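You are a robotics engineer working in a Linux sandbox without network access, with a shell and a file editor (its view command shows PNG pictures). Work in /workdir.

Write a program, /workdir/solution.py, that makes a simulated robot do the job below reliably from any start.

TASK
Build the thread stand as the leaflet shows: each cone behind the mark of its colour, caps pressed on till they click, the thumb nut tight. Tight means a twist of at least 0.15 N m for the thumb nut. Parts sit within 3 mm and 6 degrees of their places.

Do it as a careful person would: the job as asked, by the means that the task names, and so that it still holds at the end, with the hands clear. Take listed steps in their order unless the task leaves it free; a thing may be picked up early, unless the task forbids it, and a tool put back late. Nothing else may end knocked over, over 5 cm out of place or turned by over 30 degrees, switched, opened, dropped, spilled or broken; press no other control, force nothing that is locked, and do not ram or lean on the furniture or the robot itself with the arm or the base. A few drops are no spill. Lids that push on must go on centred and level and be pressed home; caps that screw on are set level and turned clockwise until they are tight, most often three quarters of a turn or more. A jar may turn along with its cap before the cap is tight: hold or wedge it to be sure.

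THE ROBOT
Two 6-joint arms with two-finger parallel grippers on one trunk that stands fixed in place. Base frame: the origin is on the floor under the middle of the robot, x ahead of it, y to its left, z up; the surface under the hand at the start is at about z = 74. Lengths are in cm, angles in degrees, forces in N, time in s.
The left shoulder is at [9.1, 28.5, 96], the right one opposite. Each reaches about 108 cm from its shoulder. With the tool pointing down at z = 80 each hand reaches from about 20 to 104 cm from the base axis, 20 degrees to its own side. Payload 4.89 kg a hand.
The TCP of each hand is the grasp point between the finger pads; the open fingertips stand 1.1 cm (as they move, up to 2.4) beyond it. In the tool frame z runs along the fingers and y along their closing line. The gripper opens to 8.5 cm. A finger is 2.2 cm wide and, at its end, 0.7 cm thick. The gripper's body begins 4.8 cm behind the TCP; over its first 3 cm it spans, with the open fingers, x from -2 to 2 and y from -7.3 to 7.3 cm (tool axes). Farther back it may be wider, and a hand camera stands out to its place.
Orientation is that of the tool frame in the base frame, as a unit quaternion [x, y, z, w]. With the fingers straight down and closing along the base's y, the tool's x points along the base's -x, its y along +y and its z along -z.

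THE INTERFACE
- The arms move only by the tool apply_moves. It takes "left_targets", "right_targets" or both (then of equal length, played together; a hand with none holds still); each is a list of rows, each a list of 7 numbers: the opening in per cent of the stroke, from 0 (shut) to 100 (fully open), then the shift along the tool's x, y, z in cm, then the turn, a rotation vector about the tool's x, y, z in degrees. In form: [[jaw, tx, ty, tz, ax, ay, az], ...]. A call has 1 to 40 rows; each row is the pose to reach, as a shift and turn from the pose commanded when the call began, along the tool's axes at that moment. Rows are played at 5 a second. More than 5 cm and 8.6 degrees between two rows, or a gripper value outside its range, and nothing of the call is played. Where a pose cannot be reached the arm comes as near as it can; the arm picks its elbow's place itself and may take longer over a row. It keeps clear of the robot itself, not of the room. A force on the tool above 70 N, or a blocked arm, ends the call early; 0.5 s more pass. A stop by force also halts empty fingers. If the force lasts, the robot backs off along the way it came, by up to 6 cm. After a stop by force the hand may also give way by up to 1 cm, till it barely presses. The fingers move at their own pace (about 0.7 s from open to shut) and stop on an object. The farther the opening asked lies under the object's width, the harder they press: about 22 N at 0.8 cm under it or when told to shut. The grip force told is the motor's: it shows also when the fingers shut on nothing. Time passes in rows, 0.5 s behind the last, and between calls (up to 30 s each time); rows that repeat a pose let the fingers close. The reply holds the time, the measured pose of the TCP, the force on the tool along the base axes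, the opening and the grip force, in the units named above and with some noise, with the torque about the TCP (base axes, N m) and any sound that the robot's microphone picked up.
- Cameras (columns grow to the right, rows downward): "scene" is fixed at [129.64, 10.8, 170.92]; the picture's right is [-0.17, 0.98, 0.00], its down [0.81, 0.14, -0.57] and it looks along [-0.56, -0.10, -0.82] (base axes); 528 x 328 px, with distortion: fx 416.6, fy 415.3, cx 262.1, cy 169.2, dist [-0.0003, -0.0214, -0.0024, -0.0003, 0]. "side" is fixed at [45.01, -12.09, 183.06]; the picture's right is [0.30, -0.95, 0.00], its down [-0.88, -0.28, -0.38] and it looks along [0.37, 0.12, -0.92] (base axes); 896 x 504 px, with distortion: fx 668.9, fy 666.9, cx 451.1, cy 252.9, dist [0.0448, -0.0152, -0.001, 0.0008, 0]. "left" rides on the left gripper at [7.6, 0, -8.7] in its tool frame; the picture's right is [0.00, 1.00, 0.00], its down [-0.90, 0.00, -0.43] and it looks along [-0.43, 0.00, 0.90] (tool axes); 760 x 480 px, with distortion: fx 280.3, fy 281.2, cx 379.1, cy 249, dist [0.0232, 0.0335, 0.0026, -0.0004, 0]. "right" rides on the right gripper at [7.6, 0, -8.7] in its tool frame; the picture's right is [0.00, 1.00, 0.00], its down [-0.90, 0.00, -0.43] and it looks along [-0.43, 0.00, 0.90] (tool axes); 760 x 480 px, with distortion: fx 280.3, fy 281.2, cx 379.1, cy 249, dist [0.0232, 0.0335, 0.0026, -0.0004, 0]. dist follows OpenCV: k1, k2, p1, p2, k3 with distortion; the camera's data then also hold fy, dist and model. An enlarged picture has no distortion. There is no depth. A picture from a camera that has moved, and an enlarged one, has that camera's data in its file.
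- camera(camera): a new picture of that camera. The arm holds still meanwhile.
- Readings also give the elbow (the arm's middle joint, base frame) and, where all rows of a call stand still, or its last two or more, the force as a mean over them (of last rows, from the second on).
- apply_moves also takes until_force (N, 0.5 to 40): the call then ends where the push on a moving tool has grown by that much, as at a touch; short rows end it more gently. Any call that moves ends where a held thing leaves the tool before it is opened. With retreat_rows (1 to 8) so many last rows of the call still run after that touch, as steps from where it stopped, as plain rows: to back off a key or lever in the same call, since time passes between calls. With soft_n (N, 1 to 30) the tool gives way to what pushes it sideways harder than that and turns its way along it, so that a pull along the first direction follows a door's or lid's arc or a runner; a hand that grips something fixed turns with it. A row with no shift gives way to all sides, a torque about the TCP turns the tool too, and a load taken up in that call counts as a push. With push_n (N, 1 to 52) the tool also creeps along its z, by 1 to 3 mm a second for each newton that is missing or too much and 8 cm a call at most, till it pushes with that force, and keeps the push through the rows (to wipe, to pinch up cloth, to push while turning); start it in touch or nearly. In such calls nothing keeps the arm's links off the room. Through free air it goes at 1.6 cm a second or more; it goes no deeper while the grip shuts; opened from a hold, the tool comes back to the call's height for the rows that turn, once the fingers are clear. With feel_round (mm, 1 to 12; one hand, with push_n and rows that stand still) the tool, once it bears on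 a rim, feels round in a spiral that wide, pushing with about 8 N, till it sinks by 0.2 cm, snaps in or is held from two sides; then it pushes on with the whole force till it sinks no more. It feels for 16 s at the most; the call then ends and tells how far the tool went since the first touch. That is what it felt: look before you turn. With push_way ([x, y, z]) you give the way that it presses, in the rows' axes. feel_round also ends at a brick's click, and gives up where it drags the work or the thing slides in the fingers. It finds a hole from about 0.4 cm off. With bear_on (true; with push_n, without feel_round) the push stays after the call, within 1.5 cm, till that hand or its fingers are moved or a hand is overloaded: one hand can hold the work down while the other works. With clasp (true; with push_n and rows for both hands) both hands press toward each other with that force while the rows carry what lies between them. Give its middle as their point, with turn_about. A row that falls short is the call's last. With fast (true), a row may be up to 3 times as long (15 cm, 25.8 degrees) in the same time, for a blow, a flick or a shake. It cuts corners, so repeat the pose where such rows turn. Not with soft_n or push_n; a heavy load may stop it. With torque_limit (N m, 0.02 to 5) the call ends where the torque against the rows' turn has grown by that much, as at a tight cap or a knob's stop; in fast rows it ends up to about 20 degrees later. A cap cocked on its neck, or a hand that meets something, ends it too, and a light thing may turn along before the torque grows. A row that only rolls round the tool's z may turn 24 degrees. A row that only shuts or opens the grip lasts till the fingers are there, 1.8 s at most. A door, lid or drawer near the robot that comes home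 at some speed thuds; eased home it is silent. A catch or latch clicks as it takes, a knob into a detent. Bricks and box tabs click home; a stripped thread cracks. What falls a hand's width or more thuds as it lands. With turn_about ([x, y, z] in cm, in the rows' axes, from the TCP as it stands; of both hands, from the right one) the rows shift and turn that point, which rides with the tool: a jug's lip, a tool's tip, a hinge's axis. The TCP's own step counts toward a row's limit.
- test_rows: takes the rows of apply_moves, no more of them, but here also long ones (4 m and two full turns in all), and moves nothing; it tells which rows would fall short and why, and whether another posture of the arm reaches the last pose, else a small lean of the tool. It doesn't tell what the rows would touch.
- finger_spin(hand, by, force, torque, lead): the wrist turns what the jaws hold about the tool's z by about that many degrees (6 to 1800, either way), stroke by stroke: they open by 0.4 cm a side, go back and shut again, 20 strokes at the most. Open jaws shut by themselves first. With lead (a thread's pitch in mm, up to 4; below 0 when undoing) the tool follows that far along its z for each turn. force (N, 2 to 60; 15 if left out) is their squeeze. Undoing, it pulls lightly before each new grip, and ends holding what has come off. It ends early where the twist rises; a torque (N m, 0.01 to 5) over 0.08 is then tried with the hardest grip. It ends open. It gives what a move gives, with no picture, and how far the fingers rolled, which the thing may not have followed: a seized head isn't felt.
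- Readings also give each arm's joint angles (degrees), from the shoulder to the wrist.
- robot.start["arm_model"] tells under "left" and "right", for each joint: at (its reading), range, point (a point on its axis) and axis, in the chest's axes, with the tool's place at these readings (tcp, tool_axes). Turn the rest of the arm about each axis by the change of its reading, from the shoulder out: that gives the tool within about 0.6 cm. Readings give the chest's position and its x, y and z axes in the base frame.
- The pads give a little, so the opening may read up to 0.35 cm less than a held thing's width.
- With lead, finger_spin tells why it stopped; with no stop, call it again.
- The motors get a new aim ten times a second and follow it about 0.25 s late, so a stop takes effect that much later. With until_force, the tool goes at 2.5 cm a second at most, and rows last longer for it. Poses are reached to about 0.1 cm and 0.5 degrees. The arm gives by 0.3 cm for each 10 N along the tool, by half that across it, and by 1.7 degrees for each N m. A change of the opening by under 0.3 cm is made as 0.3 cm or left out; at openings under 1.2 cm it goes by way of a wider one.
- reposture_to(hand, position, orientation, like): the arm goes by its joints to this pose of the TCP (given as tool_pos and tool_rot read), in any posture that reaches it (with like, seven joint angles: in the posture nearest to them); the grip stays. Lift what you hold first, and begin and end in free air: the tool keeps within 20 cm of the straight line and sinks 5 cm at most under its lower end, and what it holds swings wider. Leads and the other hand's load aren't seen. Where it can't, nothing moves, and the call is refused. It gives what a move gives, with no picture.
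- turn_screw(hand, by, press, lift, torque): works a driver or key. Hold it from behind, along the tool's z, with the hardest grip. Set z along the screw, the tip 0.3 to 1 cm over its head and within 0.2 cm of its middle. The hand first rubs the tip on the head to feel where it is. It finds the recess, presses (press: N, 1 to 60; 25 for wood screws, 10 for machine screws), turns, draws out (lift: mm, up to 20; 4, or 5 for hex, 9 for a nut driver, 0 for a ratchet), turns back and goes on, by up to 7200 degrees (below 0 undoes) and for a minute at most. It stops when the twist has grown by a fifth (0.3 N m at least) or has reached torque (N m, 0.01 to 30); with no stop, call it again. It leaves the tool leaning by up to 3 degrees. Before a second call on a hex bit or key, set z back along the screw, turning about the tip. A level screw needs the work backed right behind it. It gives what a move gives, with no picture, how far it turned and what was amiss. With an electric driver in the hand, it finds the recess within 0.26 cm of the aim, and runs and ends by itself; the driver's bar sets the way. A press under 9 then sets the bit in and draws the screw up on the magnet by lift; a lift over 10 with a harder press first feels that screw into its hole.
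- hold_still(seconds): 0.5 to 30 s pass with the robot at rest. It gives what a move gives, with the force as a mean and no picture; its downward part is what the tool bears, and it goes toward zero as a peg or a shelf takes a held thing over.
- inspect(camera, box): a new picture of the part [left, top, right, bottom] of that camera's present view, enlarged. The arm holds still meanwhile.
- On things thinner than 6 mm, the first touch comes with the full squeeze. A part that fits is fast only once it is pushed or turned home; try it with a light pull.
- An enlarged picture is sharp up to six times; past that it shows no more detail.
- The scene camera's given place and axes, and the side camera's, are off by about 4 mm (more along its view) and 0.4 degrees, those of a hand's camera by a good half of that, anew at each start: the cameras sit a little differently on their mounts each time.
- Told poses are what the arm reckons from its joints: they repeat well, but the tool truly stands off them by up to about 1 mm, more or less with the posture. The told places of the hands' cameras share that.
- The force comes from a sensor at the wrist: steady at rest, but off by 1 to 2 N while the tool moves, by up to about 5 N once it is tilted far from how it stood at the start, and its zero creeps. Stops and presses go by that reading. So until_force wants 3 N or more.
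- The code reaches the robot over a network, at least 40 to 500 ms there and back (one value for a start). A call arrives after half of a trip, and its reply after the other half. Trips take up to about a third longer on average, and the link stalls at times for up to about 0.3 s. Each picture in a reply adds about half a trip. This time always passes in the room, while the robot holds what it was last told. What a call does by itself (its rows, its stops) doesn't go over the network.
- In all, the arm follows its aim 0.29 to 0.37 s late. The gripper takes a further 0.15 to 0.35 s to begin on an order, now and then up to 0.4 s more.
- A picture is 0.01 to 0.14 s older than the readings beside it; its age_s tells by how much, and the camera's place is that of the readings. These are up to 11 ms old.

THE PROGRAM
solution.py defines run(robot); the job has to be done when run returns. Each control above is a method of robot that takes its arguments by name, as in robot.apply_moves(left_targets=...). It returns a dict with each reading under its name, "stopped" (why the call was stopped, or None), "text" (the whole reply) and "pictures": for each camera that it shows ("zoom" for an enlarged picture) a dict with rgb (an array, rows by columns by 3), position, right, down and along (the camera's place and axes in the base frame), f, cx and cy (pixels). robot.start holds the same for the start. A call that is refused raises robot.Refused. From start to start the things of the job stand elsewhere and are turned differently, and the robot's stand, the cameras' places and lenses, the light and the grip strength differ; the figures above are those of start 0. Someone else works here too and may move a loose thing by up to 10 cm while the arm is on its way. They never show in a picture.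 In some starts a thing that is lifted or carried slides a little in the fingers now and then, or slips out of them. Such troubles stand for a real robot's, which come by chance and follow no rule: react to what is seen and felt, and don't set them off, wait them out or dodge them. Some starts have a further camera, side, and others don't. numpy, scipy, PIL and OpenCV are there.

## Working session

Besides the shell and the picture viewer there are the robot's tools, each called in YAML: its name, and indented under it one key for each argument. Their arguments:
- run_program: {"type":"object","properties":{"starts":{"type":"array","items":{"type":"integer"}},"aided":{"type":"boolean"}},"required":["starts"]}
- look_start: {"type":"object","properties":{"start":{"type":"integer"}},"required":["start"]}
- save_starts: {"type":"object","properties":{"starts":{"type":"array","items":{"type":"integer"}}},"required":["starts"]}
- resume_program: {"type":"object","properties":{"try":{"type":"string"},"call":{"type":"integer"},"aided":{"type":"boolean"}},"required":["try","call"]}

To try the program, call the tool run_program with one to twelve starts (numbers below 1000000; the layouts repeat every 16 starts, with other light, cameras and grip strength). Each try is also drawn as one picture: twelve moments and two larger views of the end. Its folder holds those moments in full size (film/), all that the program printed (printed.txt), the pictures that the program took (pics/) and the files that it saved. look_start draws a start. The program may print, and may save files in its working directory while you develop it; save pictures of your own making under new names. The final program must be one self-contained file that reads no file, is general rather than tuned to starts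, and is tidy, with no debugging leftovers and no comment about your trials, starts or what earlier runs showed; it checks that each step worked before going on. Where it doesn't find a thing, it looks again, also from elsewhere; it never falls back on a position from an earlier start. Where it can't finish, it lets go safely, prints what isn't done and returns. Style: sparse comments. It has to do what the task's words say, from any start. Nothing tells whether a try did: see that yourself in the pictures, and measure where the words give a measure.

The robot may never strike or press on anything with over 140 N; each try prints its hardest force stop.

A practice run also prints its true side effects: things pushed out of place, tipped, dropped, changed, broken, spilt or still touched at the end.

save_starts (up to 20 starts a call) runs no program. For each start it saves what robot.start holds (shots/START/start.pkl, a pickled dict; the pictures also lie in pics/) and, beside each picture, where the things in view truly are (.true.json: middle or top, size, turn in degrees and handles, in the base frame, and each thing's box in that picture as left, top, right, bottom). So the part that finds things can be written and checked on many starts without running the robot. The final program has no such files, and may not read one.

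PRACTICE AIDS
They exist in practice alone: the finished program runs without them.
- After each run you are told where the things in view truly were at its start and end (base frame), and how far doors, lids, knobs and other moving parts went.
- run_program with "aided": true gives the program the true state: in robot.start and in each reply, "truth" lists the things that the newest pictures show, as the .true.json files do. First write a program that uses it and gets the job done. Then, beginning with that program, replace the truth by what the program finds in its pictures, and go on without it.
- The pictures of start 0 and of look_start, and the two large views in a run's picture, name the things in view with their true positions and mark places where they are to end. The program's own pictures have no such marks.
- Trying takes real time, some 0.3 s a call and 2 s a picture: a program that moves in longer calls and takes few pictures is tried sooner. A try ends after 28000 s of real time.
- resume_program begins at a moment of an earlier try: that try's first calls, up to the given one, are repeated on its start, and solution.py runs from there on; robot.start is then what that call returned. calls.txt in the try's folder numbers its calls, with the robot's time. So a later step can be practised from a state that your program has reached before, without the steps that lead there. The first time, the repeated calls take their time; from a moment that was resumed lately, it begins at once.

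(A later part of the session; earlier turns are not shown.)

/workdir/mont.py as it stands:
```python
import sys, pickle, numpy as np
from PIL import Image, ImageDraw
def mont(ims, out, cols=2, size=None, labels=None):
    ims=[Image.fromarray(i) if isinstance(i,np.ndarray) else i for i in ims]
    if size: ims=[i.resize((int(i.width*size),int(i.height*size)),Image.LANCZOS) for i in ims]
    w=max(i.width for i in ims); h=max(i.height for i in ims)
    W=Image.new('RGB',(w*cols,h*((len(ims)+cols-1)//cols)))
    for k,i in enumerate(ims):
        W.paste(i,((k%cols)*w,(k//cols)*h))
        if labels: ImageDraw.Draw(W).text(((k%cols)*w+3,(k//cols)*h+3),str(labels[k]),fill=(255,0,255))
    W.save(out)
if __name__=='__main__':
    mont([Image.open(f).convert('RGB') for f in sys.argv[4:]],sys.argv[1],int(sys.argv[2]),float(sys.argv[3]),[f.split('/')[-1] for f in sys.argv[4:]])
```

```bash
cd /workdir; cat > xlib.py <<'EOF'
import numpy as np, pickle, cv2
from scipy.spatial.transform import Rotation as Rot
np.set_printoptions(precision=2,suppress=True,linewidth=200)
UP=np.array([0,0,1.])
def frame(head,tilt):
    h=np.radians(head);t=np.radians(tilt)
    f=np.array([np.cos(h),np.sin(h),0])
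    z=f*np.sin(t)-UP*np.cos(t); x=f*np.cos(t)+UP*np.sin(t)
    return np.c_[x,np.cross(z,x),z]
def tip(gap): return 1.1+np.sqrt(5.715**2-(gap/2-0.6)**2)-4.398
def proj(pic,P):
    d=np.array(P)-pic['position']
    return np.array([pic['cx']+pic['f']*(d@pic['right'])/(d@pic['along']),pic['cy']+pic['f']*(d@pic['down'])/(d@pic['along'])])
OUT={}
class Arm:
    def __init__(s, robot, side):
        s.r, s.side = robot, side
        s.read(robot.start); s.jaw=s.gap/8.5*100 if s.gap<8.4 else 100
    def read(s,rep):
        s.p=np.array(rep[s.side+'_tool_pos'],float); s.R=Rot.from_quat(rep[s.side+'_tool_rot']).as_matrix()
        s.gap=rep[s.side+'_finger_gap']; s.f=np.array(rep.get(s.side+'_mean force',rep[s.side+'_ft_force'])); s.rep=rep
        s.q=rep[s.side+'_joint angles']; s.tq=np.array(rep[s.side+'_wrist_torque'])
    def play(s,rows,tag='',**kw):
        rep = s.r.apply_moves(**{s.side+'_targets':[[float(v) for v in r] for r in rows]},**kw)
        s.read(rep)
        extra=[l for l in rep['text'].split('\n') if not l.startswith(('left','right','chest','clock'))]
        print(rep['clock'],s.side,tag,'at',s.p,'gap',s.gap,rep[s.side+'_finger_force'],'F',s.f,'T',s.tq,'q7',s.q[6],rep['stopped'] or '',extra or '')
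        return rep
    def go(s,p,R=None,gap=None,step=4,hold=2,**kw):
        R = s.R if R is None else R
        if gap is not None: s.jaw=gap/8.5*100
        d = s.R.T@(np.array(p,float)-s.p); w = Rot.from_matrix(s.R.T@R).as_rotvec(degrees=True)
        n = int(max(1,np.ceil(np.linalg.norm(d)/step),np.ceil(np.linalg.norm(w)/8)))
        rows=[[s.jaw,*(d*k/n),*(w*k/n)] for k in range(1,n+1)]
        return s.play(rows+[rows[-1]]*hold,'go %s'%np.array(p),**kw)
    def shift(s,d,**kw): return s.go(s.p+np.array(d),**kw)
    def grip(s,gap):
        s.jaw=gap/8.5*100
        return s.play([[s.jaw,0,0,0,0,0,0]]*3,'grip')
    def roll(s,a):
        n=int(np.ceil(abs(a)/20))
        return s.play([[s.jaw,0,0,0,0,0,a*k/n] for k in range(1,n+1)]+[[s.jaw,0,0,0,0,0,a]],'roll')
    def wide(s,name):
        OUT[name]=s.r.camera(camera=s.side)['pictures'][s.side]; return OUT[name]
    def zoom(s,name,P,half):
        pic=dict(position=s.p+s.R@[7.6,0,-8.7],right=s.R[:,1],down=s.R@[-.903,0,-.43],along=s.R@[-.43,0,.903],f=280.3,cx=379.1,cy=249)
        u=proj(pic,P)
        box=[int(u[0]-half*1.58),int(u[1]-half),int(u[0]+half*1.58),int(u[1]+half)]
        OUT[name]=s.r.inspect(camera=s.side,box=box)['pictures']['zoom']; return OUT[name]
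def ext(robot,name,P,half,cam='side'):
    u=proj(robot.start['pictures'][cam] if cam in robot.start['pictures'] else EXT[cam],P)
    OUT[name]=robot.inspect(camera=cam,box=[int(u[0]-half*1.6),int(u[1]-half),int(u[0]+half*1.6),int(u[1]+half)])['pictures']['zoom']
def save(): pickle.dump(OUT,open('out.pkl','wb'))
EOF
cat xlib.py > solution.py; cat >> solution.py <<'EOF'
def run(robot):
  try:
    L,R=Arm(robot,'left'),Arm(robot,'right')
    L.roll(150); print(L.q)
    R.roll(-150); print(R.q)
    L.go([78,28,104],frame(20,25)); L.wide('survL')
    R.go([78,-38,104],frame(-25,25)); R.wide('survR')
    R.go([78,-10,104],frame(-10,25)); R.wide('survM')
    ext(robot,'g1',R.p+[0,0,8],70,'scene')
    F=frame(-25,40)
    # touch the table
    R.go([82,-24,90],frame(-15,40),gap=0)
    R.go([81,-24,78.5],frame(-15,40))
    R.shift([0,0,-3],step=.2,until_force=4)
    R.shift([0,0,.0],hold=3)
    ext(robot,'g2',R.p+[0,0,6],45,'scene')
    R.shift([0,0,2],gap=5.8)
    R.shift([0,0,-3],step=.2,until_force=4)
    R.shift([0,0,.0],hold=3)
    R.shift([0,0,14])
    def grasp(name,c,w,zlow,F):
        corner=F@[-1.1,0,tip(w)]
        p=np.array([c[0],c[1],zlow])-corner
        R.go(p+[0,0,14],F,gap=min(8.5,w+2))
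        R.go(p+[0,0,6],F)
        R.wide(name+'_pre_w'); R.zoom(name+'_pre',[c[0],c[1],zlow+1],60)
        R.go(p,F,until_force=8)
        R.grip(max(0,w-1))
        R.shift([0,0,14])
        R.wide(name+'_in_w'); R.zoom(name+'_in',R.p+corner,90 if w>3.5 else 50)
        G=frame(-8,40)
        R.go(np.array([84,-10,86.])-G@[-1.1,0,tip(w)],G)
        R.wide(name+'_pin_w'); R.zoom(name+'_pin',[88.4,-10,84.1],40)
        R.go(np.array([88.4,-10,85.])-G@[-1.1,0,tip(w)]+UP*(zlow-74.4),G)
        R.zoom(name+'_over',[88.4,-10,84.1],50)
        R.shift([0,0,3])
        R.go(p+[0,0,14],F)
        R.go(p+[0,0,1],F)
        R.go(p-[0,0,.3],F,until_force=4,step=.3)
        R.grip(min(8.5,w+1.5))
        R.shift([0,0,14])
    grasp('cup',(79.2,-39.8),5.8,74.6,F)
    grasp('holder',(79.7,-32.0),2.7,75.6,frame(-15,40))
    grasp('cap',(79.55,-47.7),1.8,74.9,frame(-35,40))
  finally: save()
EOF
```

```text
(no output)
```

run_program:
  starts: [0]

```text
start 0: the program ran to its end; ended at 125 s after 78 calls; force stops 0; side effects: none; picture: runs/003_start0/film.png
truly, at the start (base frame, cm): thread stand base middle [90.4, -6.1, 79.1], turned -91.0 degrees; cone cup middle [71.2, 19.0, 75.1], turned -82.0 degrees; cone holder middle [70.2, 26.8, 75.9], turned -82.0 degrees; yellow overlocker cone middle [89.3, -32.5, 77.9], turned -93.0 degrees; cone cup middle [79.7, 28.0, 75.1], turned -82.0 degrees; cone holder middle [80.7, 20.2, 75.9], turned -82.0 degrees; red overlocker cone middle [90.2, 21.5, 77.9], turned -82.0 degrees; cone cup middle [70.1, -31.4, 75.1], turned -93.0 degrees; cone holder middle [79.7, -32.0, 75.9], turned -93.0 degrees; green overlocker cone middle [88.3, -48.3, 77.9], turned -93.0 degrees; cone cup middle [79.2, -39.8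, 75.1], turned -93.0 degrees; cone holder middle [69.6, -39.3, 75.9], turned -93.0 degrees; blue overlocker cone middle [88.2, 37.1, 77.9], turned -82.0 degrees; square mast middle [66.0, -7.1, 75.0], turned 44.0 degrees; thread guide middle [71.7, -6.8, 75.1], turned 95.0 degrees; cone cap middle [78.6, 35.9, 75.4], turned -82.0 degrees
truly, at the end (base frame, cm): thread stand base middle [90.4, -6.1, 79.1], turned -91.0 degrees; cone cup middle [71.2, 19.0, 75.1], turned -82.0 degrees; cone holder middle [70.2, 26.8, 75.9], turned -82.0 degrees; yellow overlocker cone middle [89.3, -32.5, 77.9], turned -93.0 degrees; cone cup middle [79.7, 28.0, 75.1], turned -82.0 degrees; cone holder middle [80.7, 20.2, 75.9], turned -82.0 degrees; red overlocker cone middle [90.2, 21.5, 77.9], turned -82.0 degrees; cone cup middle [70.1, -31.4, 75.1], turned -93.0 degrees; cone holder middle [79.7, -32.0, 75.9], turned -93.0 degrees; green overlocker cone middle [88.3, -48.3, 77.9], turned -93.0 degrees; cone cup middle [79.3, -39.8, 75.1], turned -94.0 degrees; cone holder middle [69.6, -39.3, 75.9], turned -93.0 degrees; blue overlocker cone middle [88.2, 37.1, 77.9], turned -82.0 degrees; square mast middle [66.0, -7.1, 75.0], turned 44.0 degrees; thread guide middle [71.7, -6.8, 75.1], turned 95.0 degrees; cone cap middle [78.6, 35.9, 75.4], turned -82.0 degrees
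 force on the tool changed by as much as was asked; the commanded pose now lies on the row's line, as far along as the tool got ["stopped in row 7 (right hand): the force on the tool changed by as much as was asked; the commanded pose now lies on the row's line, as far along as the tool got"]
91.6 right grip at [ 79.11 -31.87  78.16] gap 4.2 0.0 F [-0.54 -0.24  1.11] T [0.08 0.11 0.07] q7 -167.6  
93.6 right go [ 79.11 -31.87  92.16] at [ 79.08 -31.87  92.21] gap 4.2 0.1 F [ 0.05 -0.76  0.  ] T [0.13 0.08 0.09] q7 -167.6  
95.7 right go [ 78.97 -47.3   91.45] at [ 78.98 -47.31  91.4 ] gap 3.8 0.1 F [-0.46 -1.28 -0.39] T [ 0.14 -0.01  0.12] q7 -159.7  
97.4 right go [ 78.97 -47.3   83.45] at [ 79.03 -47.3   83.42] gap 3.8 0.1 F [-0.01 -0.89 -0.68] T [0.11 0.   0.13] q7 -159.8  
101.8 right go [ 78.97 -47.3   77.45] at [ 78.92 -47.26  77.5 ] gap 3.8 0.0 F [-0.01 -0.83 -0.49] T [0.11 0.06 0.06] q7 -160.1  
103.6 right grip at [ 78.92 -47.26  77.52] gap 1.77 19.0 F [ 0.22 -0.87 -0.37] T [0.1  0.05 0.07] q7 -160.1  
105.7 right go [ 78.92 -47.26  91.52] at [ 78.93 -47.29  91.43] gap 1.77 19.3 F [-0.1  -0.24 -0.79] T [0.07 0.11 0.04] q7 -160.1  
109.7 right go [83.3  -9.9  88.55] at [83.29 -9.92 88.59] gap 1.77 19.1 F [ 0.08 -0.11  0.53] T [0.08 0.07 0.05] q7 -159.4  
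112.2 right go [87.7  -9.9  88.05] at [87.76 -9.91 88.06] gap 1.77 18.4 F [ 0.86 -0.36  0.43] T [0.05 0.16 0.04] q7 -160.1  
114.0 right go [87.76 -9.91 91.06] at [87.78 -9.92 91.08] gap 1.77 18.6 F [-0.56 -0.44  0.08] T [ 0.05 -0.01  0.03] q7 -160.1  
117.3 right go [ 78.97 -47.3   91.45] at [ 78.97 -47.33  91.57] gap 1.77 18.5 F [ 0.02 -0.94 -0.92] T [0.07 0.04 0.06] q7 -159.9  
119.3 right go [ 78.97 -47.3   78.45] at [ 78.91 -47.29  78.34] gap 1.77 19.1 F [-0.16 -0.97 -0.51] T [ 0.16 -0.01  0.16] q7 -159.9  
121.1 right go [ 78.97 -47.3   77.15] at [ 79.03 -47.3   77.5 ] gap 1.77 18.7 F [-0.5 -1.2  0.5] T [ 0.15 -0.02  0.14] q7 -159.9 stopped in row 5 (right hand): the force on the tool changed by as much as was asked; the commanded pose now lies on the row's line, as far along as the tool got ["stopped in row 5 (right hand): the force on the tool changed by as much as was asked; the commanded pose now lies on the row's line, as far along as the tool got"]
123.0 right grip at [ 79.03 -47.3   77.5 ] gap 3.36 0.1 F [-0.6  -0.89 -0.06] T [0.12 0.01 0.11] q7 -159.9  
125.0 right go [ 79.03 -47.3   91.5 ] at [ 79.03 -47.28  91.55] gap 3.36 0.0 F [-0.12 -1.05 -0.65] T [ 0.16 -0.03  0.13] q7 -159.9
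```

```bash
cd /workdir; sed -e 's/stopped in row \([0-9]*\).*/STOP \1/' runs/003_start0/printed.txt | cut -c1-150 | head -34; python3 -c "
from mont import *
o=pickle.load(open('runs/003_start0/out.pkl','rb'))
mont([o[k]['rgb'] for k in ('survL','survR','survM','g1','g2','cup_in_w')],'v/a.png')
mont([o[n+k]['rgb'] for k in ('_pre','_in','_pin','_over') for n in ('cup','holder','cap')],'v/b.png',3,0.8)
"
```

```text
2.6 left roll at [ 67.48  42.25 108.72] gap 8.51 0.1 F [-0.5  0.7  0.7] T [-0.1  -0.07 -0.01] q7 -163.0  
[-12.8, 15.1, 0.0, 80.9, 95.9, 90.0, -163.0]
5.2 right roll at [ 59.6 -14.4 111.4] gap 8.51 0.1 F [ 0.4  0.5 -0.3] T [-0.09  0.04  0.  ] q7 -135.6  
[14.4, 13.2, 0.0, 79.4, 92.4, 90.1, -135.6]
7.5 left go [ 78  28 104] at [ 78.03  27.91 104.05] gap 8.51 0.0 F [-0.36  0.46  0.99] T [-0.19 -0.06 -0.11] q7 -158.0  
10.8 right go [ 78 -38 104] at [ 78.   -38.01 103.89] gap 8.51 0.1 F [ 0.4  -0.78 -0.08] T [0.07 0.1  0.05] q7 -161.3  
14.0 right go [ 78 -10 104] at [ 77.92  -9.93 104.04] gap 8.51 0.1 F [-0.8  -0.28 -0.19] T [ 0.16 -0.07  0.07] q7 -154.7  
17.2 right go [ 82 -24  90] at [ 81.99 -24.06  89.99] gap 0.0 17.6 F [-0.17 -0.65  0.47] T [-0.03  0.13 -0.03] q7 -162.2  
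19.1 right go [ 81.  -24.   78.5] at [ 81.05 -23.96  78.49] gap 0.0 17.3 F [ 0.55 -0.24  0.92] T [0.08 0.26 0.03] q7 -162.0  
22.4 right go [ 81.05 -23.96  75.49] at [ 81.03 -23.94  76.54] gap 0.0 17.0 F [ 1.  -0.3  1.6] T [0.1  0.23 0.04] q7 -162.0 STOP 13
24.1 right go [ 81.03 -23.94  76.54] at [ 81.03 -23.94  76.54] gap 0.0 16.9 F [ 0.65 -0.27  1.33] T [0.1  0.23 0.03] q7 -162.0  
25.9 right go [ 81.03 -23.94  78.54] at [ 81.03 -23.97  78.53] gap 5.76 0.1 F [-0.3  -1.01 -0.23] T [ 0.17 -0.07  0.14] q7 -162.0  
28.4 right go [ 81.03 -23.97  75.53] at [ 81.04 -23.95  77.33] gap 5.76 0.0 F [-0.2 -1.4  1.6] T [0.19 0.1  0.17] q7 -162.0 STOP 9
30.1 right go [ 81.04 -23.95  77.33] at [ 81.04 -23.96  77.33] gap 5.76 0.1 F [-0.23 -0.84  1.78] T [0.16 0.11 0.13] q7 -162.0  
32.1 right go [ 81.04 -23.96  91.33] at [ 81.   -23.97  91.34] gap 5.76 0.0 F [-0.29 -0.61  0.62] T [0.12 0.09 0.09] q7 -162.0  
34.2 right go [ 78.84 -39.63  90.79] at [ 78.8  -39.69  90.7 ] gap 7.88 0.1 F [-0.15 -0.85 -0.28] T [0.07 0.05 0.06] q7 -163.5  
35.8 right go [ 78.84 -39.63  82.79] at [ 78.86 -39.55  82.79] gap 7.88 0.0 F [ 0.15 -0.81 -0.06] T [0.08 0.13 0.07] q7 -164.2  
40.3 right go [ 78.84 -39.63  76.79] at [ 78.83 -39.66  76.79] gap 7.88 0.0 F [ 0.07 -1.43  0.66] T [0.27 0.12 0.19] q7 -164.1  
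42.3 right grip at [ 78.83 -39.65  76.8 ] gap 5.68 18.4 F [ 0.06 -1.53  0.87] T [0.21 0.1  0.18] q7 -164.1  
44.4 right go [ 78.83 -39.65  90.8 ] at [ 78.79 -39.65  90.76] gap 5.68 18.1 F [-0.25 -0.86 -0.11] T [0.14 0.06 0.13] q7 -164.1  
48.0 right go [83.6  -9.94 88.19] at [83.66 -9.91 88.1 ] gap 5.68 18.4 F [-0.1  -0.41  0.18] T [0.12 0.05 0.11] q7 -159.5  
50.4 right go [88.   -9.94 87.39] at [88.02 -9.97 87.34] gap 5.68 18.8 F [ 0.24 -0.21  0.33] T [0.05 0.1  0.03] q7 -160.5  
52.3 right go [88.02 -9.97 90.34] at [88.01 -9.93 90.41] gap 5.68 17.8 F [ 0.15 -0.51  0.19] T [0.05 0.13 0.03] q7 -160.5  
55.1 right go [ 78.84 -39.63  90.79] at [ 78.86 -39.66  90.8 ] gap 5.68 18.4 F [-0.48 -0.43  0.18] T [0.07 0.02 0.05] q7 -164.0  
57.2 right go [ 78.84 -39.63  77.79] at [ 78.88 -39.6   77.83] gap 5.68 17.8 F [ 0.04 -0.64  0.02] T [0.13 0.09 0.08] q7 -163.8  
59.3 right go [ 78.84 -39.63  76.49] at [ 78.87 -39.62  76.78] gap 5.68 18.5 F [ 0.1 -1.4  0.5] T [0.19 0.08 0.15] q7 -163.9 STOP 6
61.1 right grip at [ 78.87 -39.62  76.78] gap 7.32 0.0 F [-0.2  -1.35  0.13] T [0.18 0.07 0.14] q7 -163.9  
63.2 right go [ 78.87 -39.62  90.78] at [ 78.85 -39.62  90.81] gap 7.32 0.1 F [-0.76 -0.9   0.26] T [0.14 0.03 0.09] q7 -163.9  
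64.8 right go [ 79.04 -31.82  92.12] at [ 79.07 -31.83  92.15] gap 4.71 0.1 F [ 0.08 -0.54 -0.19] T [0.1  0.   0.08] q7 -167.9  
66.7 right go [ 79.04 -31.82  84.12] at [ 79.05 -31.83  84.01] gap 4.67 0.1 F [ 0.03 -0.67  0.41] T [0.09 0.14 0.08] q7 -167.8  
71.1 right go [ 79.04 -31.82  78.12] at [ 79.04 -31.84  78.16] gap 4.67 0.0 F [-0.54 -0.83  0.43] T [0.13 0.03 0.13] q7 -167.8  
73.6 right grip at [ 79.04 -31.84  78.16] gap 2.6 21.8 F [-0.74 -0.95  0.45] T [ 0.11 -0.02  0.14] q7 -167.8  
75.6 right go [ 79.04 -31.84  92.16] at [ 79.09 -31.74  92.21] gap 2.6 21.8 F [ 0.13 -0.56 -0.28] T [0.06 0.06 0.04] q7 -167.8  
78.9 right go [83.33 -9.91 88.52] at [83.4  -9.9  88.37] gap 2.6 21.7 F [ 0.02 -0.26 -0.21] T [0.14 0.14 0.09] q7 -159.2  
```

View /workdir/v/a.png

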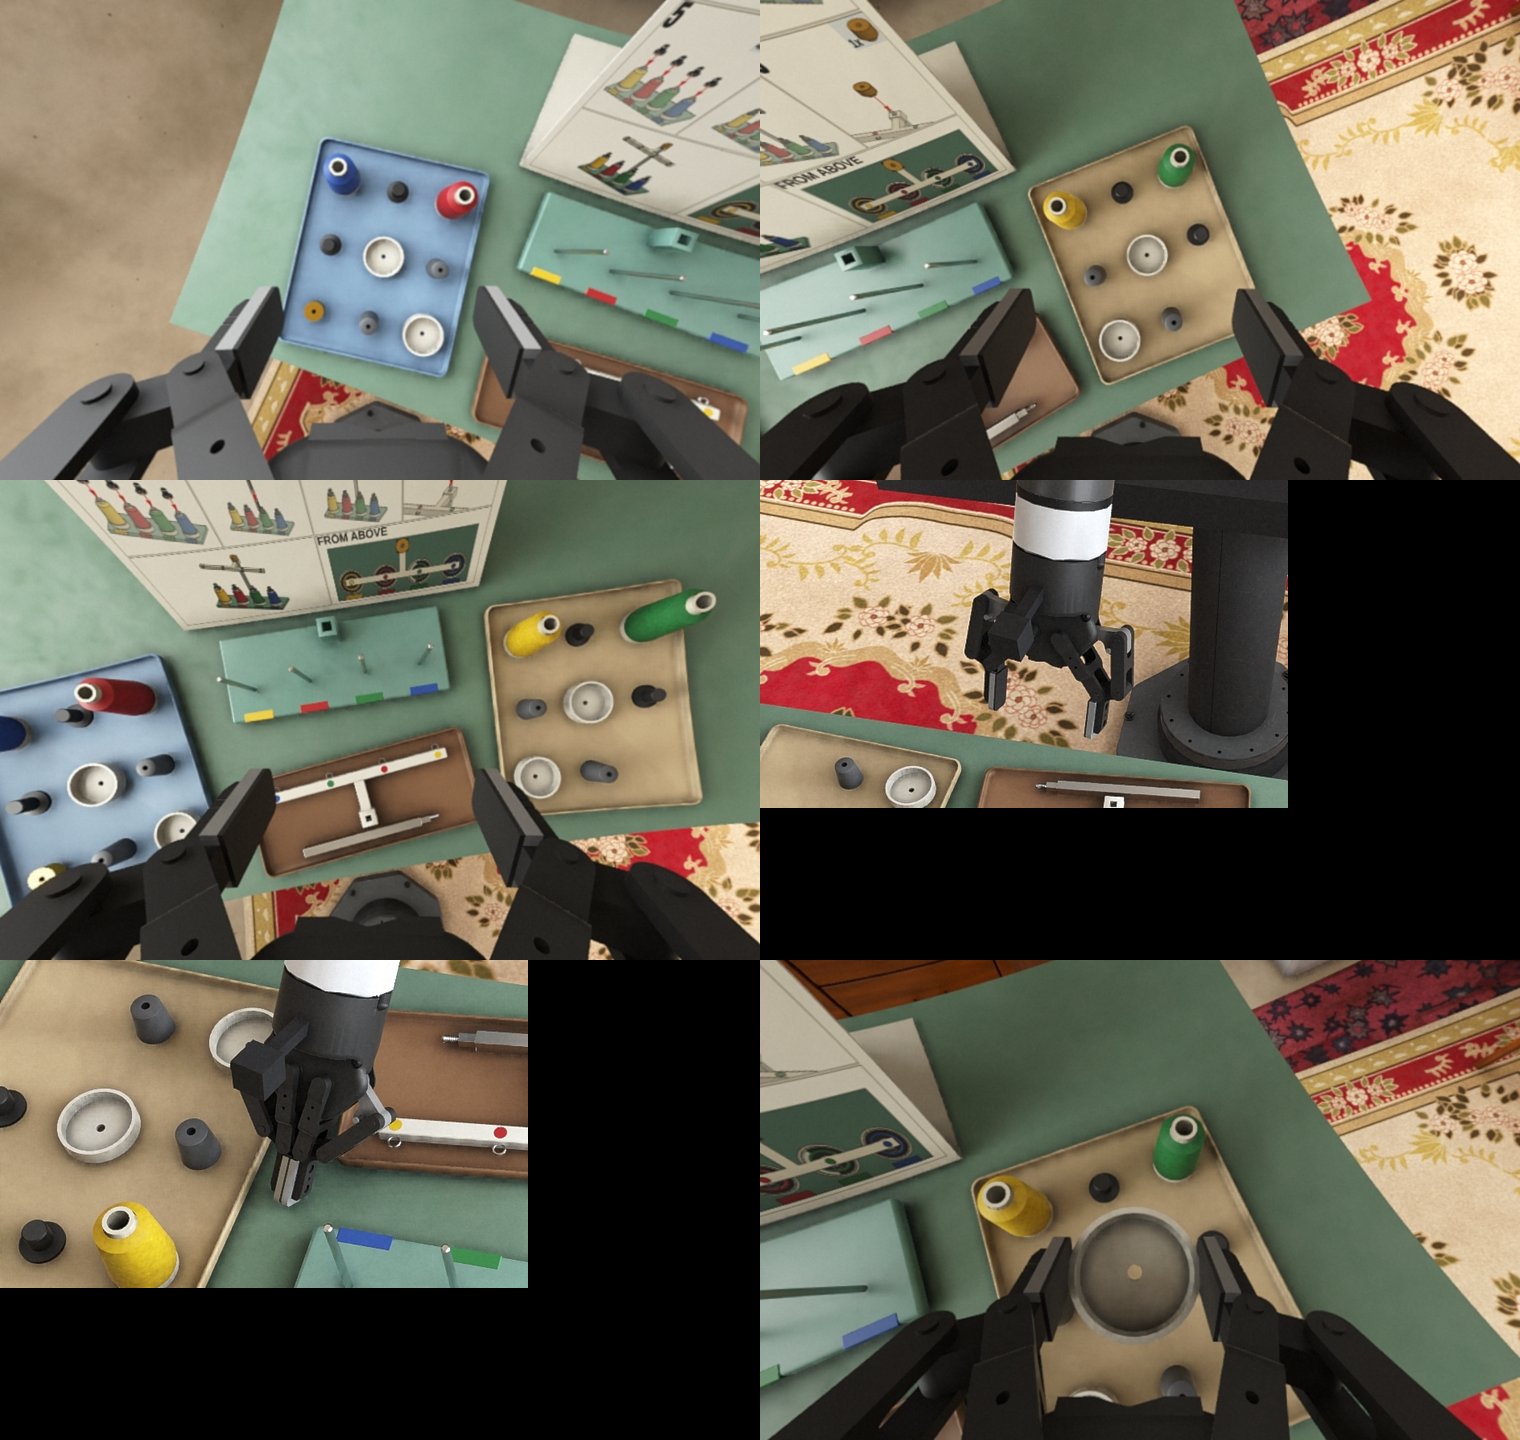

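View /workdir/v/b.png

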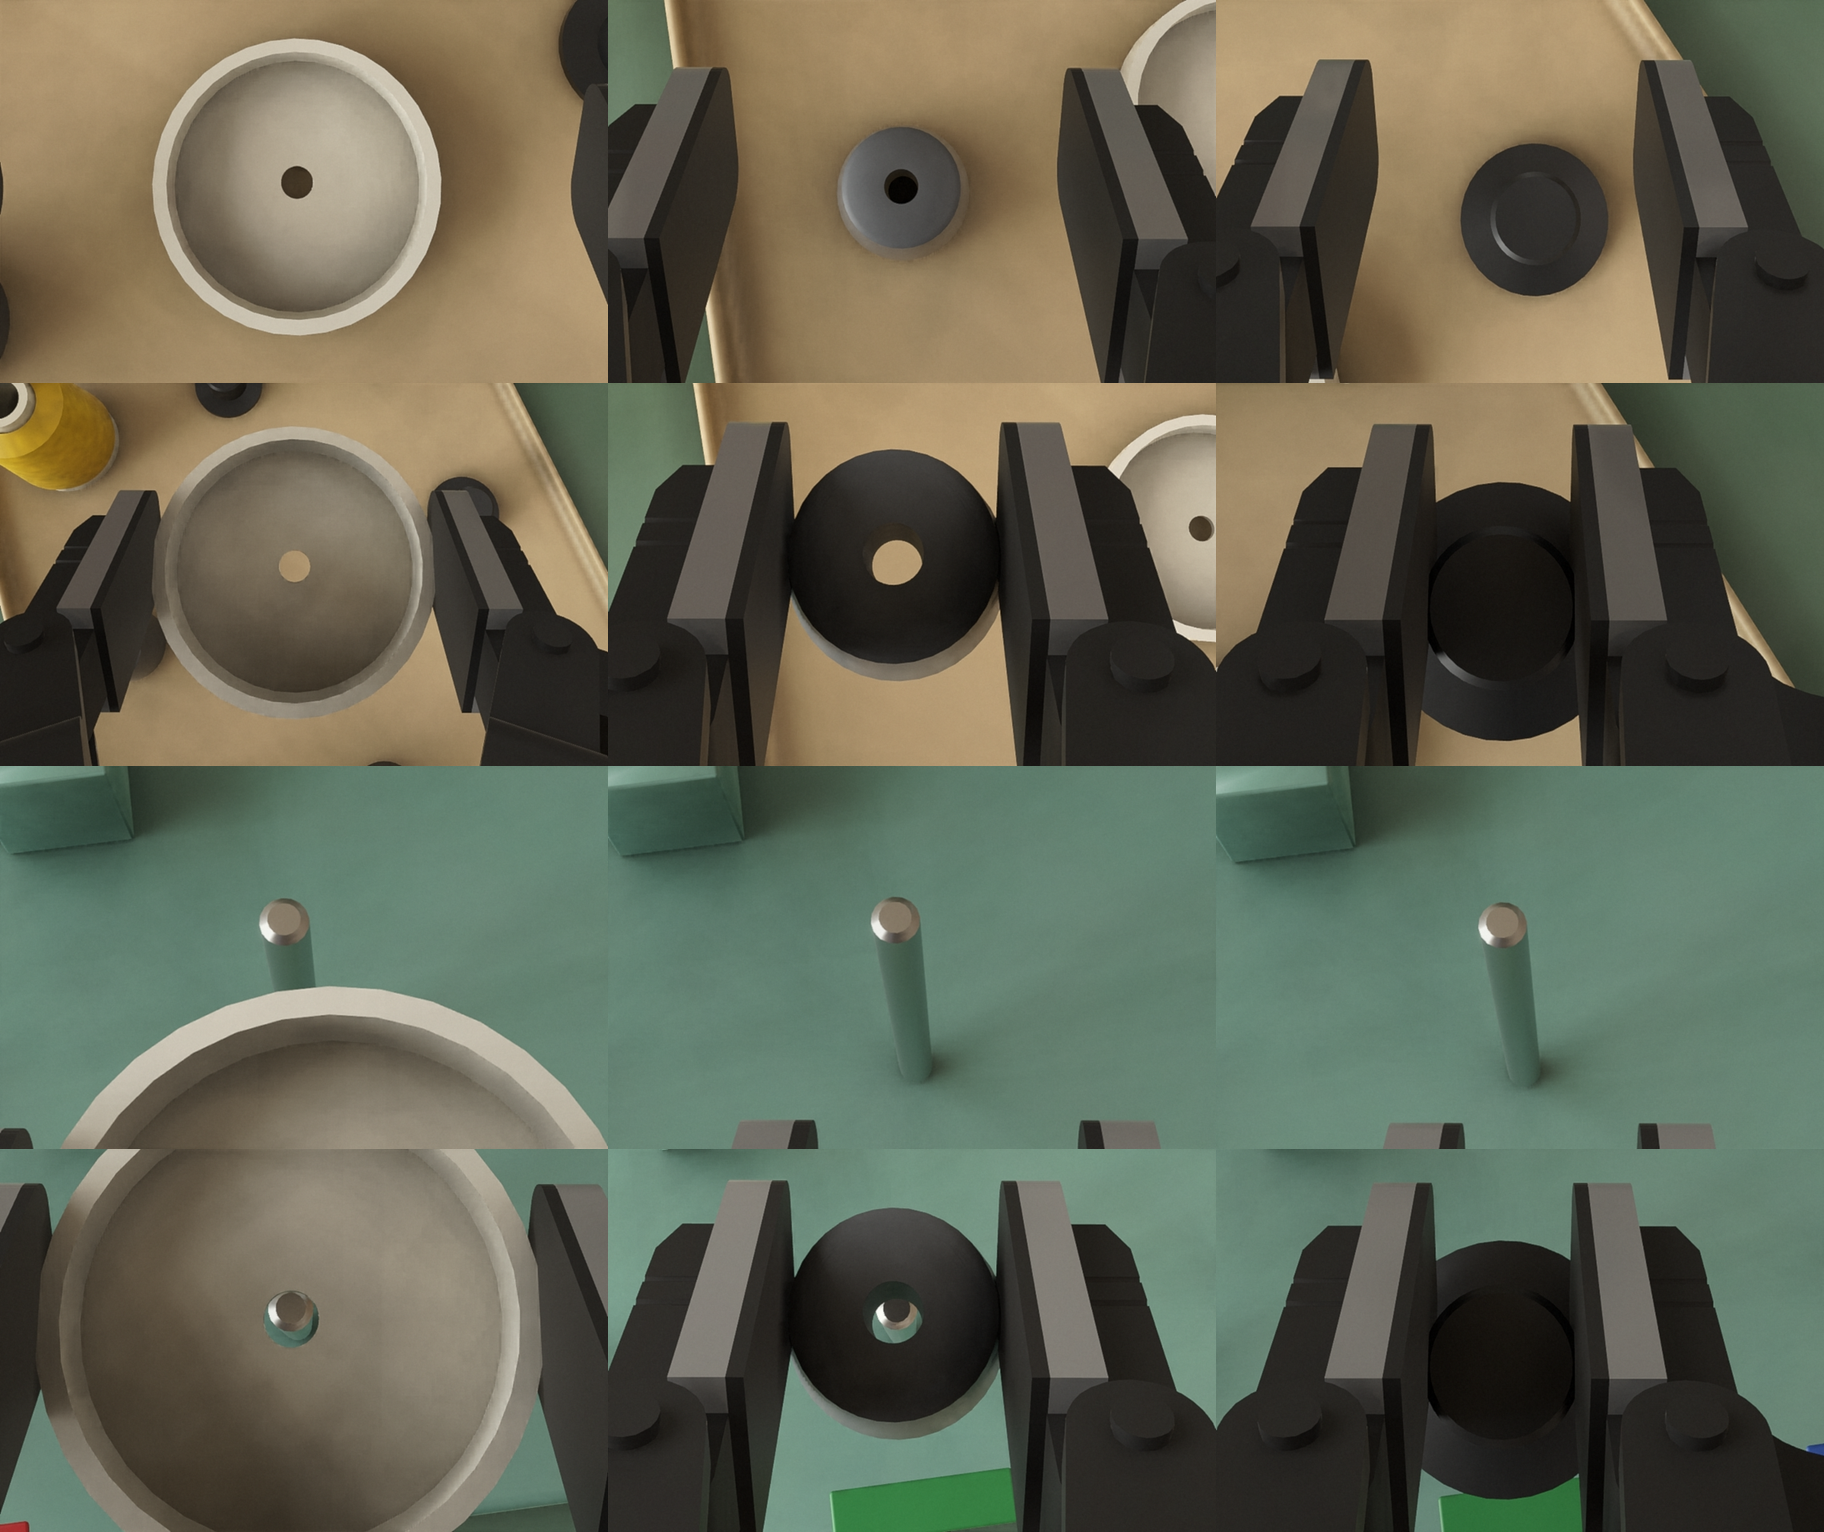

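```bash
cd /workdir
python3 -c "
from mont import *
ims=[];lab=[]
for s in range(16):
    st=pickle.load(open(f'shots/{s}/start.pkl','rb'))
    for c in ('left','right'):
        p=st['pictures'][c]; ims.append(p['rgb'][270:420,190:310]); lab.append(f'{s}{c[0]}')
    from scipy.spatial.transform import Rotation as Rot
    R=Rot.from_quat(st['right_tool_rot']).as_matrix()
    if s<4: print(R.T@(p['position']-st['right_tool_pos']),R.T@p['right'],R.T@p['along'],p['f'],p['cx'],p['cy'],st['right_finger_gap'])
mont(ims,'v/a.png',8,1.8,lab)
"
```

```text
[ 7.57 -0.01 -8.72] [-0.0024  1.      0.0011] [-0.4292 -0.002   0.9032] 280.3 379.1 249.0 8.51
[ 7.59000482e+00 -5.18000482e-03 -8.78000000e+00] [0.0012    0.9999996 0.       ] [-4.31099938e-01  4.62199938e-04  9.02300000e-01] 280.3 379.1 249.0 8.52
[ 7.6        -0.01251996 -8.74004252] [6.000000e-04 9.999980e-01 1.999998e-03] [-0.4297     -0.0015058   0.90289879] 280.3 379.1 249.0 8.51
[ 7.55250729  0.01239259 -8.76510011] [2.99003803e-04 1.00000240e+00 5.01403396e-04] [-4.29694483e-01 -3.44066968e-04  9.03061450e-01] 280.3 379.1 249.0 8.52
```

View /workdir/v/a.png

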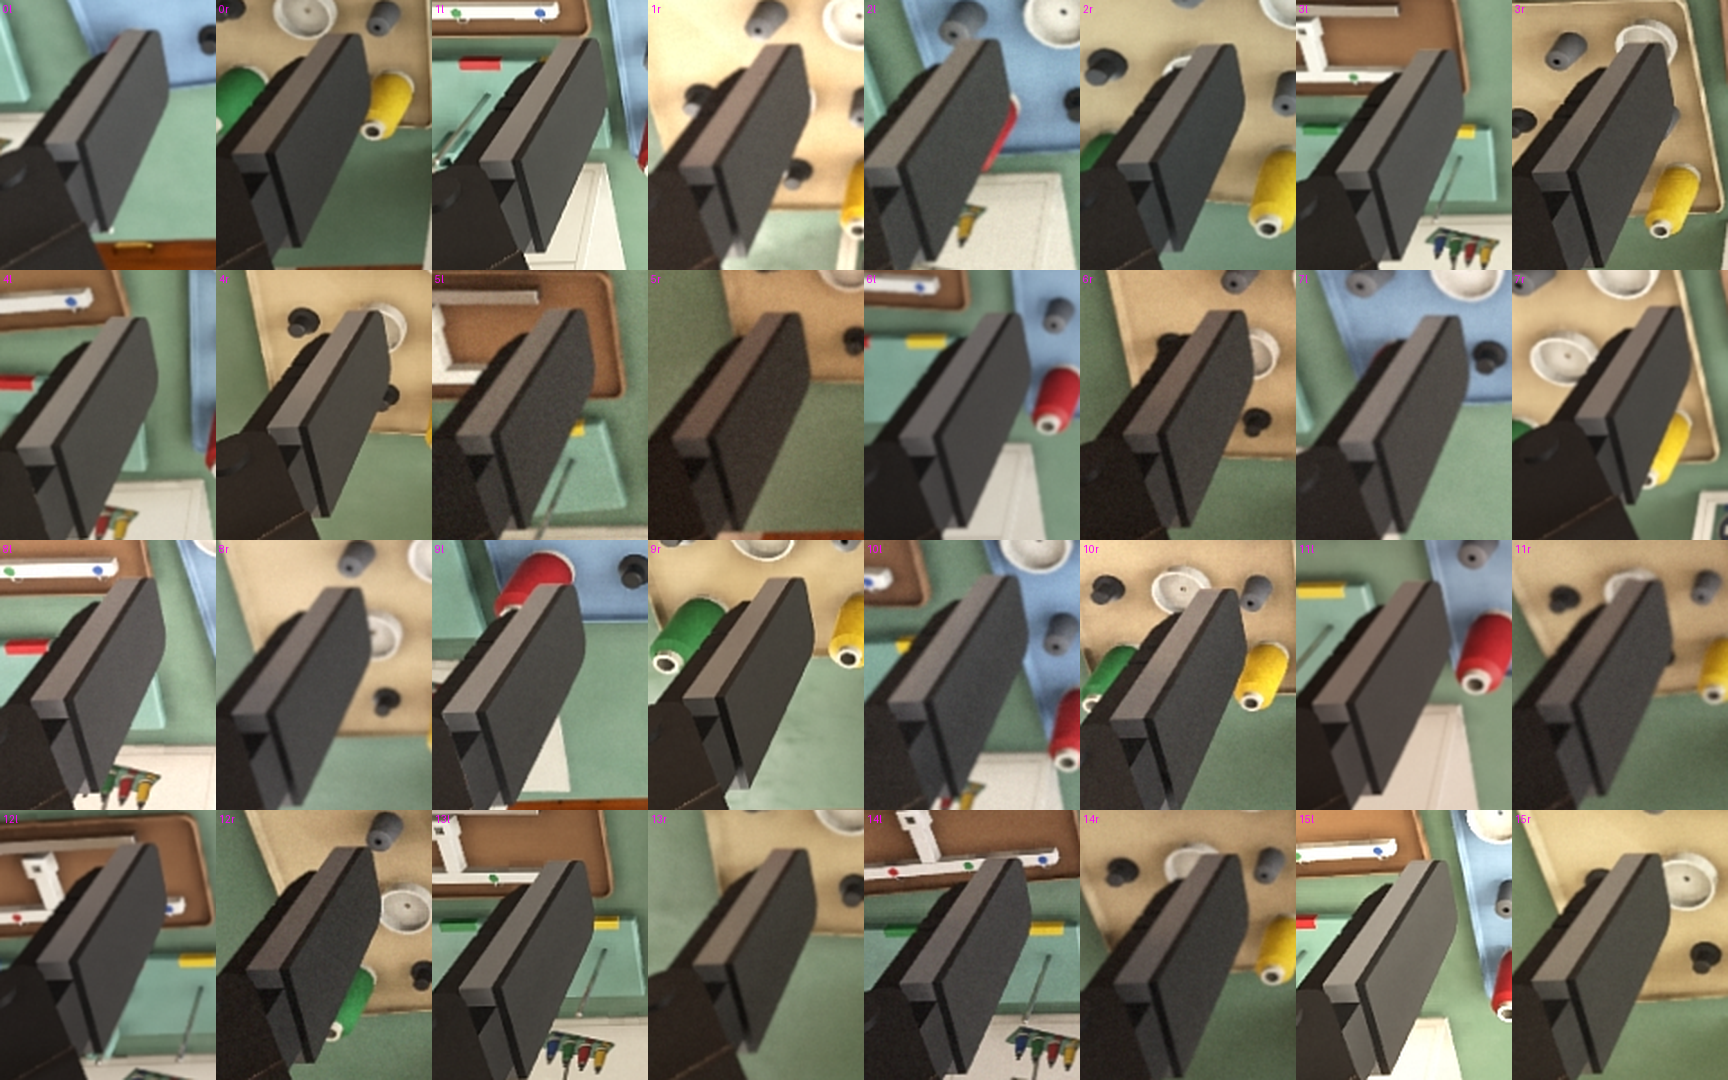

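```bash
mkdir -p /workdir/src; cd /workdir; cat > src/10_core.py <<'EOF'
def unit(v):
    return v / (np.linalg.norm(v, axis=-1, keepdims=True) + 1e-12)


def rotation(degrees):
    return Rotation.from_rotvec(degrees, degrees=True).as_matrix()


def yawed(degrees):
    return rotation([0.0, 0.0, degrees])


def wrap(degrees):
    return (degrees + 180.0) % 360.0 - 180.0


def at(xy, z):
    return np.array([xy[0], xy[1], z], float)


def apart(a, b):
    return float(np.hypot(a[0] - b[0], a[1] - b[1]))


# ---------------------------------------------------------------- pictures

class View:
    """A picture with its camera; mount is the camera's measured offset from its told place."""

    def __init__(self, picture, mount=(0.0,) * 6):
        told = np.column_stack([picture["right"], picture["down"], picture["along"]])
        self.axes = told @ rotation(mount[3:])
        self.eye = np.array(picture["position"]) + told @ mount[:3]
        self.focal = np.array([picture["f"], picture.get("fy", picture["f"])])
        self.centre = np.array([picture["cx"], picture["cy"]])
        self.dist = picture.get("dist", np.zeros(5))
        self.rgb = cv2.GaussianBlur(np.float32(picture["rgb"]), (0, 0), 0.8)
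        self.log = np.log(self.rgb + 20.0)

    def pixels(self, points):
        local = (np.asarray(points) - self.eye) @ self.axes
        x, y = np.moveaxis(local[..., :2] / np.maximum(local[..., 2:], 0.1), -1, 0)
        k1, k2, p1, p2 = self.dist[:4]
        r2 = np.minimum(x * x + y * y, 4.0)
        gain = 1 + k1 * r2 + k2 * r2 * r2
        u = x * gain + 2 * p1 * x * y + p2 * (r2 + 2 * x * x)
        v = y * gain + 2 * p2 * x * y + p1 * (r2 + 2 * y * y)
        return np.stack([u, v], -1) * self.focal + self.centre

    def scale(self, point):
        """Pixels per cm at a point."""
        return self.focal[0] / max((point - self.eye) @ self.axes[:, 2], 1.0)

    def shows(self, points):
        uv = self.pixels(points)
        return np.all((uv > 2) & (uv < np.array(self.rgb.shape[1::-1]) - 3), -1)

    def sample(self, image, uv):
        return cv2.remap(image, np.float32(uv), None, cv2.INTER_LINEAR, borderMode=cv2.BORDER_REPLICATE)

    def colour(self, points):
        return np.median(self.sample(self.rgb, self.pixels(points)[None])[0], 0)


def ring(radius, height=0.0, count=48, sign=0):
    """Outline rows: point, direction, and the sign of the step in brightness towards its left (0: any)."""
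    a = np.arange(count) * 2 * np.pi / count
    zero = np.zeros(count)
    return np.column_stack([radius * np.cos(a), radius * np.sin(a), zero + height,
                            -np.sin(a), np.cos(a), zero, zero + sign])


def line(start, end, count=12, sign=0):
    start, end = np.array(start, float), np.array(end, float)
    points = start + np.outer((np.arange(count) + 0.5) / count, end - start)
    return np.column_stack([points, np.tile(unit(end - start), (count, 1)), np.full(count, sign)])


def square(half, height=0.0, count=10, sign=0):
    corners = [(half, -half, height), (half, half, height), (-half, half, height), (-half, -half, height)]
    return np.vstack([line(corners[k - 1], corners[k], count, sign) for k in range(4)])


def placed(outline, origin, axes=np.eye(3)):
    return np.column_stack([outline[:, :3] @ axes.T + origin, outline[:, 3:6] @ axes.T, outline[:, 6]])


def edge_profiles(view, outline, reach):
    """Strength of the picture's edges across each outline point, from -reach to reach pixels."""
    uv = view.pixels(outline[:, :3])
    along = unit(view.pixels(outline[:, :3] + 0.01 * outline[:, 3:6]) - uv)
    normal = np.column_stack([along[:, 1], -along[:, 0]])
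    steps = np.arange(-reach - 1, reach + 2)
    across = uv[:, None] + steps[None, :, None] * normal[:, None]
    values = sum(view.sample(view.log, across + k * along[:, None]) for k in (-1.5, 0, 1.5)) / 3
    change = (values[:, 2:] - values[:, :-2]) / 2
    sign = outline[:, 6:7]
    strength = np.where(sign == 0, np.sqrt(np.mean(change ** 2, 2)), np.maximum(sign * change.mean(2), 0))
    return strength * view.shows(outline[:, :3])[:, None], normal


def fit_outline(view, outline_of, start, spread, reaches=(8, 5, 3, 3)):
    """Fits the parameters of an outline to the picture's edges; also gives the share of it that was found."""
    start, spread = np.array(start, float), np.array(spread, float)
    x = start.copy()
    for reach in reaches:
        outline = outline_of(x)
        strength, normal = edge_profiles(view, outline, reach + 1)
        steps = np.arange(-reach, reach + 1)
        peak = 1 + np.argmax(strength[:, 1:-1] * np.exp(-0.5 * (steps / reach) ** 2), 1)
        before, top, after = (strength[np.arange(len(peak)), peak + k] for k in (-1, 0, 1))
        offset = steps[peak - 1] + np.clip((after - before) / (2 * (2 * top - before - after) + 1e-9), -0.5, 0.5)
        trust = top ** 2 / (top ** 2 + 0.02 ** 2) * (top >= np.maximum(before, after))
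        uv = view.pixels(outline[:, :3])
        slopes = np.column_stack([np.sum((view.pixels(outline_of(x + 0.01 * d)[:, :3]) - uv) * normal, 1) * 100
                                  for d in np.diag(spread)])
        step = np.zeros(len(x))
        for width in np.geomspace(reach, 0.3 + 0.15 * reach, 6):
            weight = trust / (1 + ((offset - slopes @ step) / width) ** 2) ** 2 / 4
            step = np.linalg.solve(slopes.T @ (weight[:, None] * slopes) + np.eye(len(x)),
                                   slopes.T @ (weight * offset) - (x - start) / spread)
        x += step * spread
    return x, float(np.mean((np.abs(offset - slopes @ step) < 1.5) & (trust > 0.2)))


def best_shift(view, outline, shifts):
    """The shift that lays the outline best on the picture's edges."""
    uv = view.pixels(outline[:, :3])
    moved = view.pixels(outline[None, :, :3] + shifts[:, None]) - uv
    reach = int(np.abs(moved).max() * 1.5) + 2
    strength, normal = edge_profiles(view, outline, reach)
    strength = strength / (strength + 0.04)
    index = np.rint(np.sum(moved * normal, 2)).astype(int) + reach
    return shifts[np.argmax(strength[np.arange(len(outline)), index].sum(1))]


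def grid(*spans):
    """Shifts along x, y and z, each given as (half range, step)."""
    ticks = [np.arange(-round(half / step), round(half / step) + 1) * step for half, step in spans]
    return np.stack(np.meshgrid(*ticks, indexing="ij"), -1).reshape(-1, len(spans))


EOF
cat > dev.py <<'EOF'
import pickle, json, glob, sys, time
import numpy as np, cv2
from scipy.spatial.transform import Rotation
from mont import mont
np.set_printoptions(precision=3,suppress=True,linewidth=200)
for f in sorted(glob.glob('/workdir/src/[0-8]*.py')): exec(compile(open(f).read(),f,'exec'))
def draw(view,outlines,img=None,gain=1.0,scale=1):
    img=np.uint8(np.clip(255*(view.rgb/255)**gain,0,255)) if img is None else img
    img=cv2.resize(img,None,fx=scale,fy=scale,interpolation=cv2.INTER_CUBIC) if scale!=1 else img.copy()
    for k,o in enumerate(outlines):
        for u,v in (view.pixels(np.atleast_2d(o)[:,:3])+.5)*scale-.5:
            if abs(u)<5000 and abs(v)<5000: cv2.circle(img,(int(round(u*16)),int(round(v*16))),16,[(255,0,255),(0,255,255),(255,0,0),(255,255,0)][k%4],-1,cv2.LINE_AA,4)
    return img
EOF
cat > t1.py <<'EOF'
from dev import *
o=pickle.load(open('runs/003_start0/out.pkl','rb'))
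def tip(gap): return np.sqrt(5.715**2-(gap/2-0.6)**2)-3.298
Rc=np.column_stack([[-0.0024,1,0.0011],np.cross([-0.4292,-0.002,0.9032],[-0.0024,1,0.0011]),[-0.4292,-0.002,0.9032]])
def toolview(p):
    q=dict(p); q['position']=np.array([7.57,-.01,-8.72]); q['right'],q['down'],q['along']=Rc.T; return View(q)
def fingers(gap,d):
    t=tip(gap); out=[]
    for s in (1,-1):
        y=lambda k:s*(gap/2+k)
        out+=[line((1.1,y(d[0]),t-3.6),(1.1,y(d[0]),t-.7),16,-s),line((1.1,y(d[1]),t-3.6),(1.1,y(d[1]),t-.7),16),
              line((1.1,y(.2),t-3.75),(1.1,y(.7),t-3.75),8),line((1.0,y(.1),t-d[2]),(1.0,y(.7),t-d[2]),8),
              line((-1.1,y(d[3]),t-3.4),(-1.1,y(d[3]),t-.8),16)]
    return np.vstack(out)
ims=[]
for n,g in (('holder_pre',4.67),('cap_pre',3.8),('cup_pre',7.88),('survR',8.51)):
    v=toolview(o[n]); d0=np.array([.15,.8,.2,0])
    sh=best_shift(v,fingers(g,d0),grid((.7,.05),(.7,.05),(.7,.05)))
    f=lambda x:placed(fingers(g,x[6:]),x[:3],rotation(x[3:6]))
    x,q=fit_outline(v,f,np.r_[sh,0,0,0,d0],[.3,.3,.3,.25,.25,.25,.05,.05,.1,.001],(10,8,5,3,3))
    print(n,sh,x,q); ims.append(draw(v,[f(x)],gain=.7))
mont(ims,'v/a.png')
EOF
python3 t1.py
```

```text
holder_pre [ 0.3  -0.25 -0.05] [ 0.312 -0.252 -0.062 -0.01  -0.017  0.193  0.143  0.831  0.243 -0.   ] 0.703125
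cap_pre [ 0.25 -0.25  0.  ] [ 0.234 -0.255  0.036  0.003  0.011  0.176  0.153  0.809  0.19  -0.   ] 0.765625
cup_pre [-0.7   0.15  0.6 ] [-0.612  0.11   0.608 -0.002 -0.001  0.002  0.15   0.8    0.199  0.   ] 0.046875
survR [ 0.2  -0.3   0.05] [ 0.304 -0.269 -0.046 -0.054 -0.012  0.095  0.118  0.83   0.237  0.   ] 0.7734375
```

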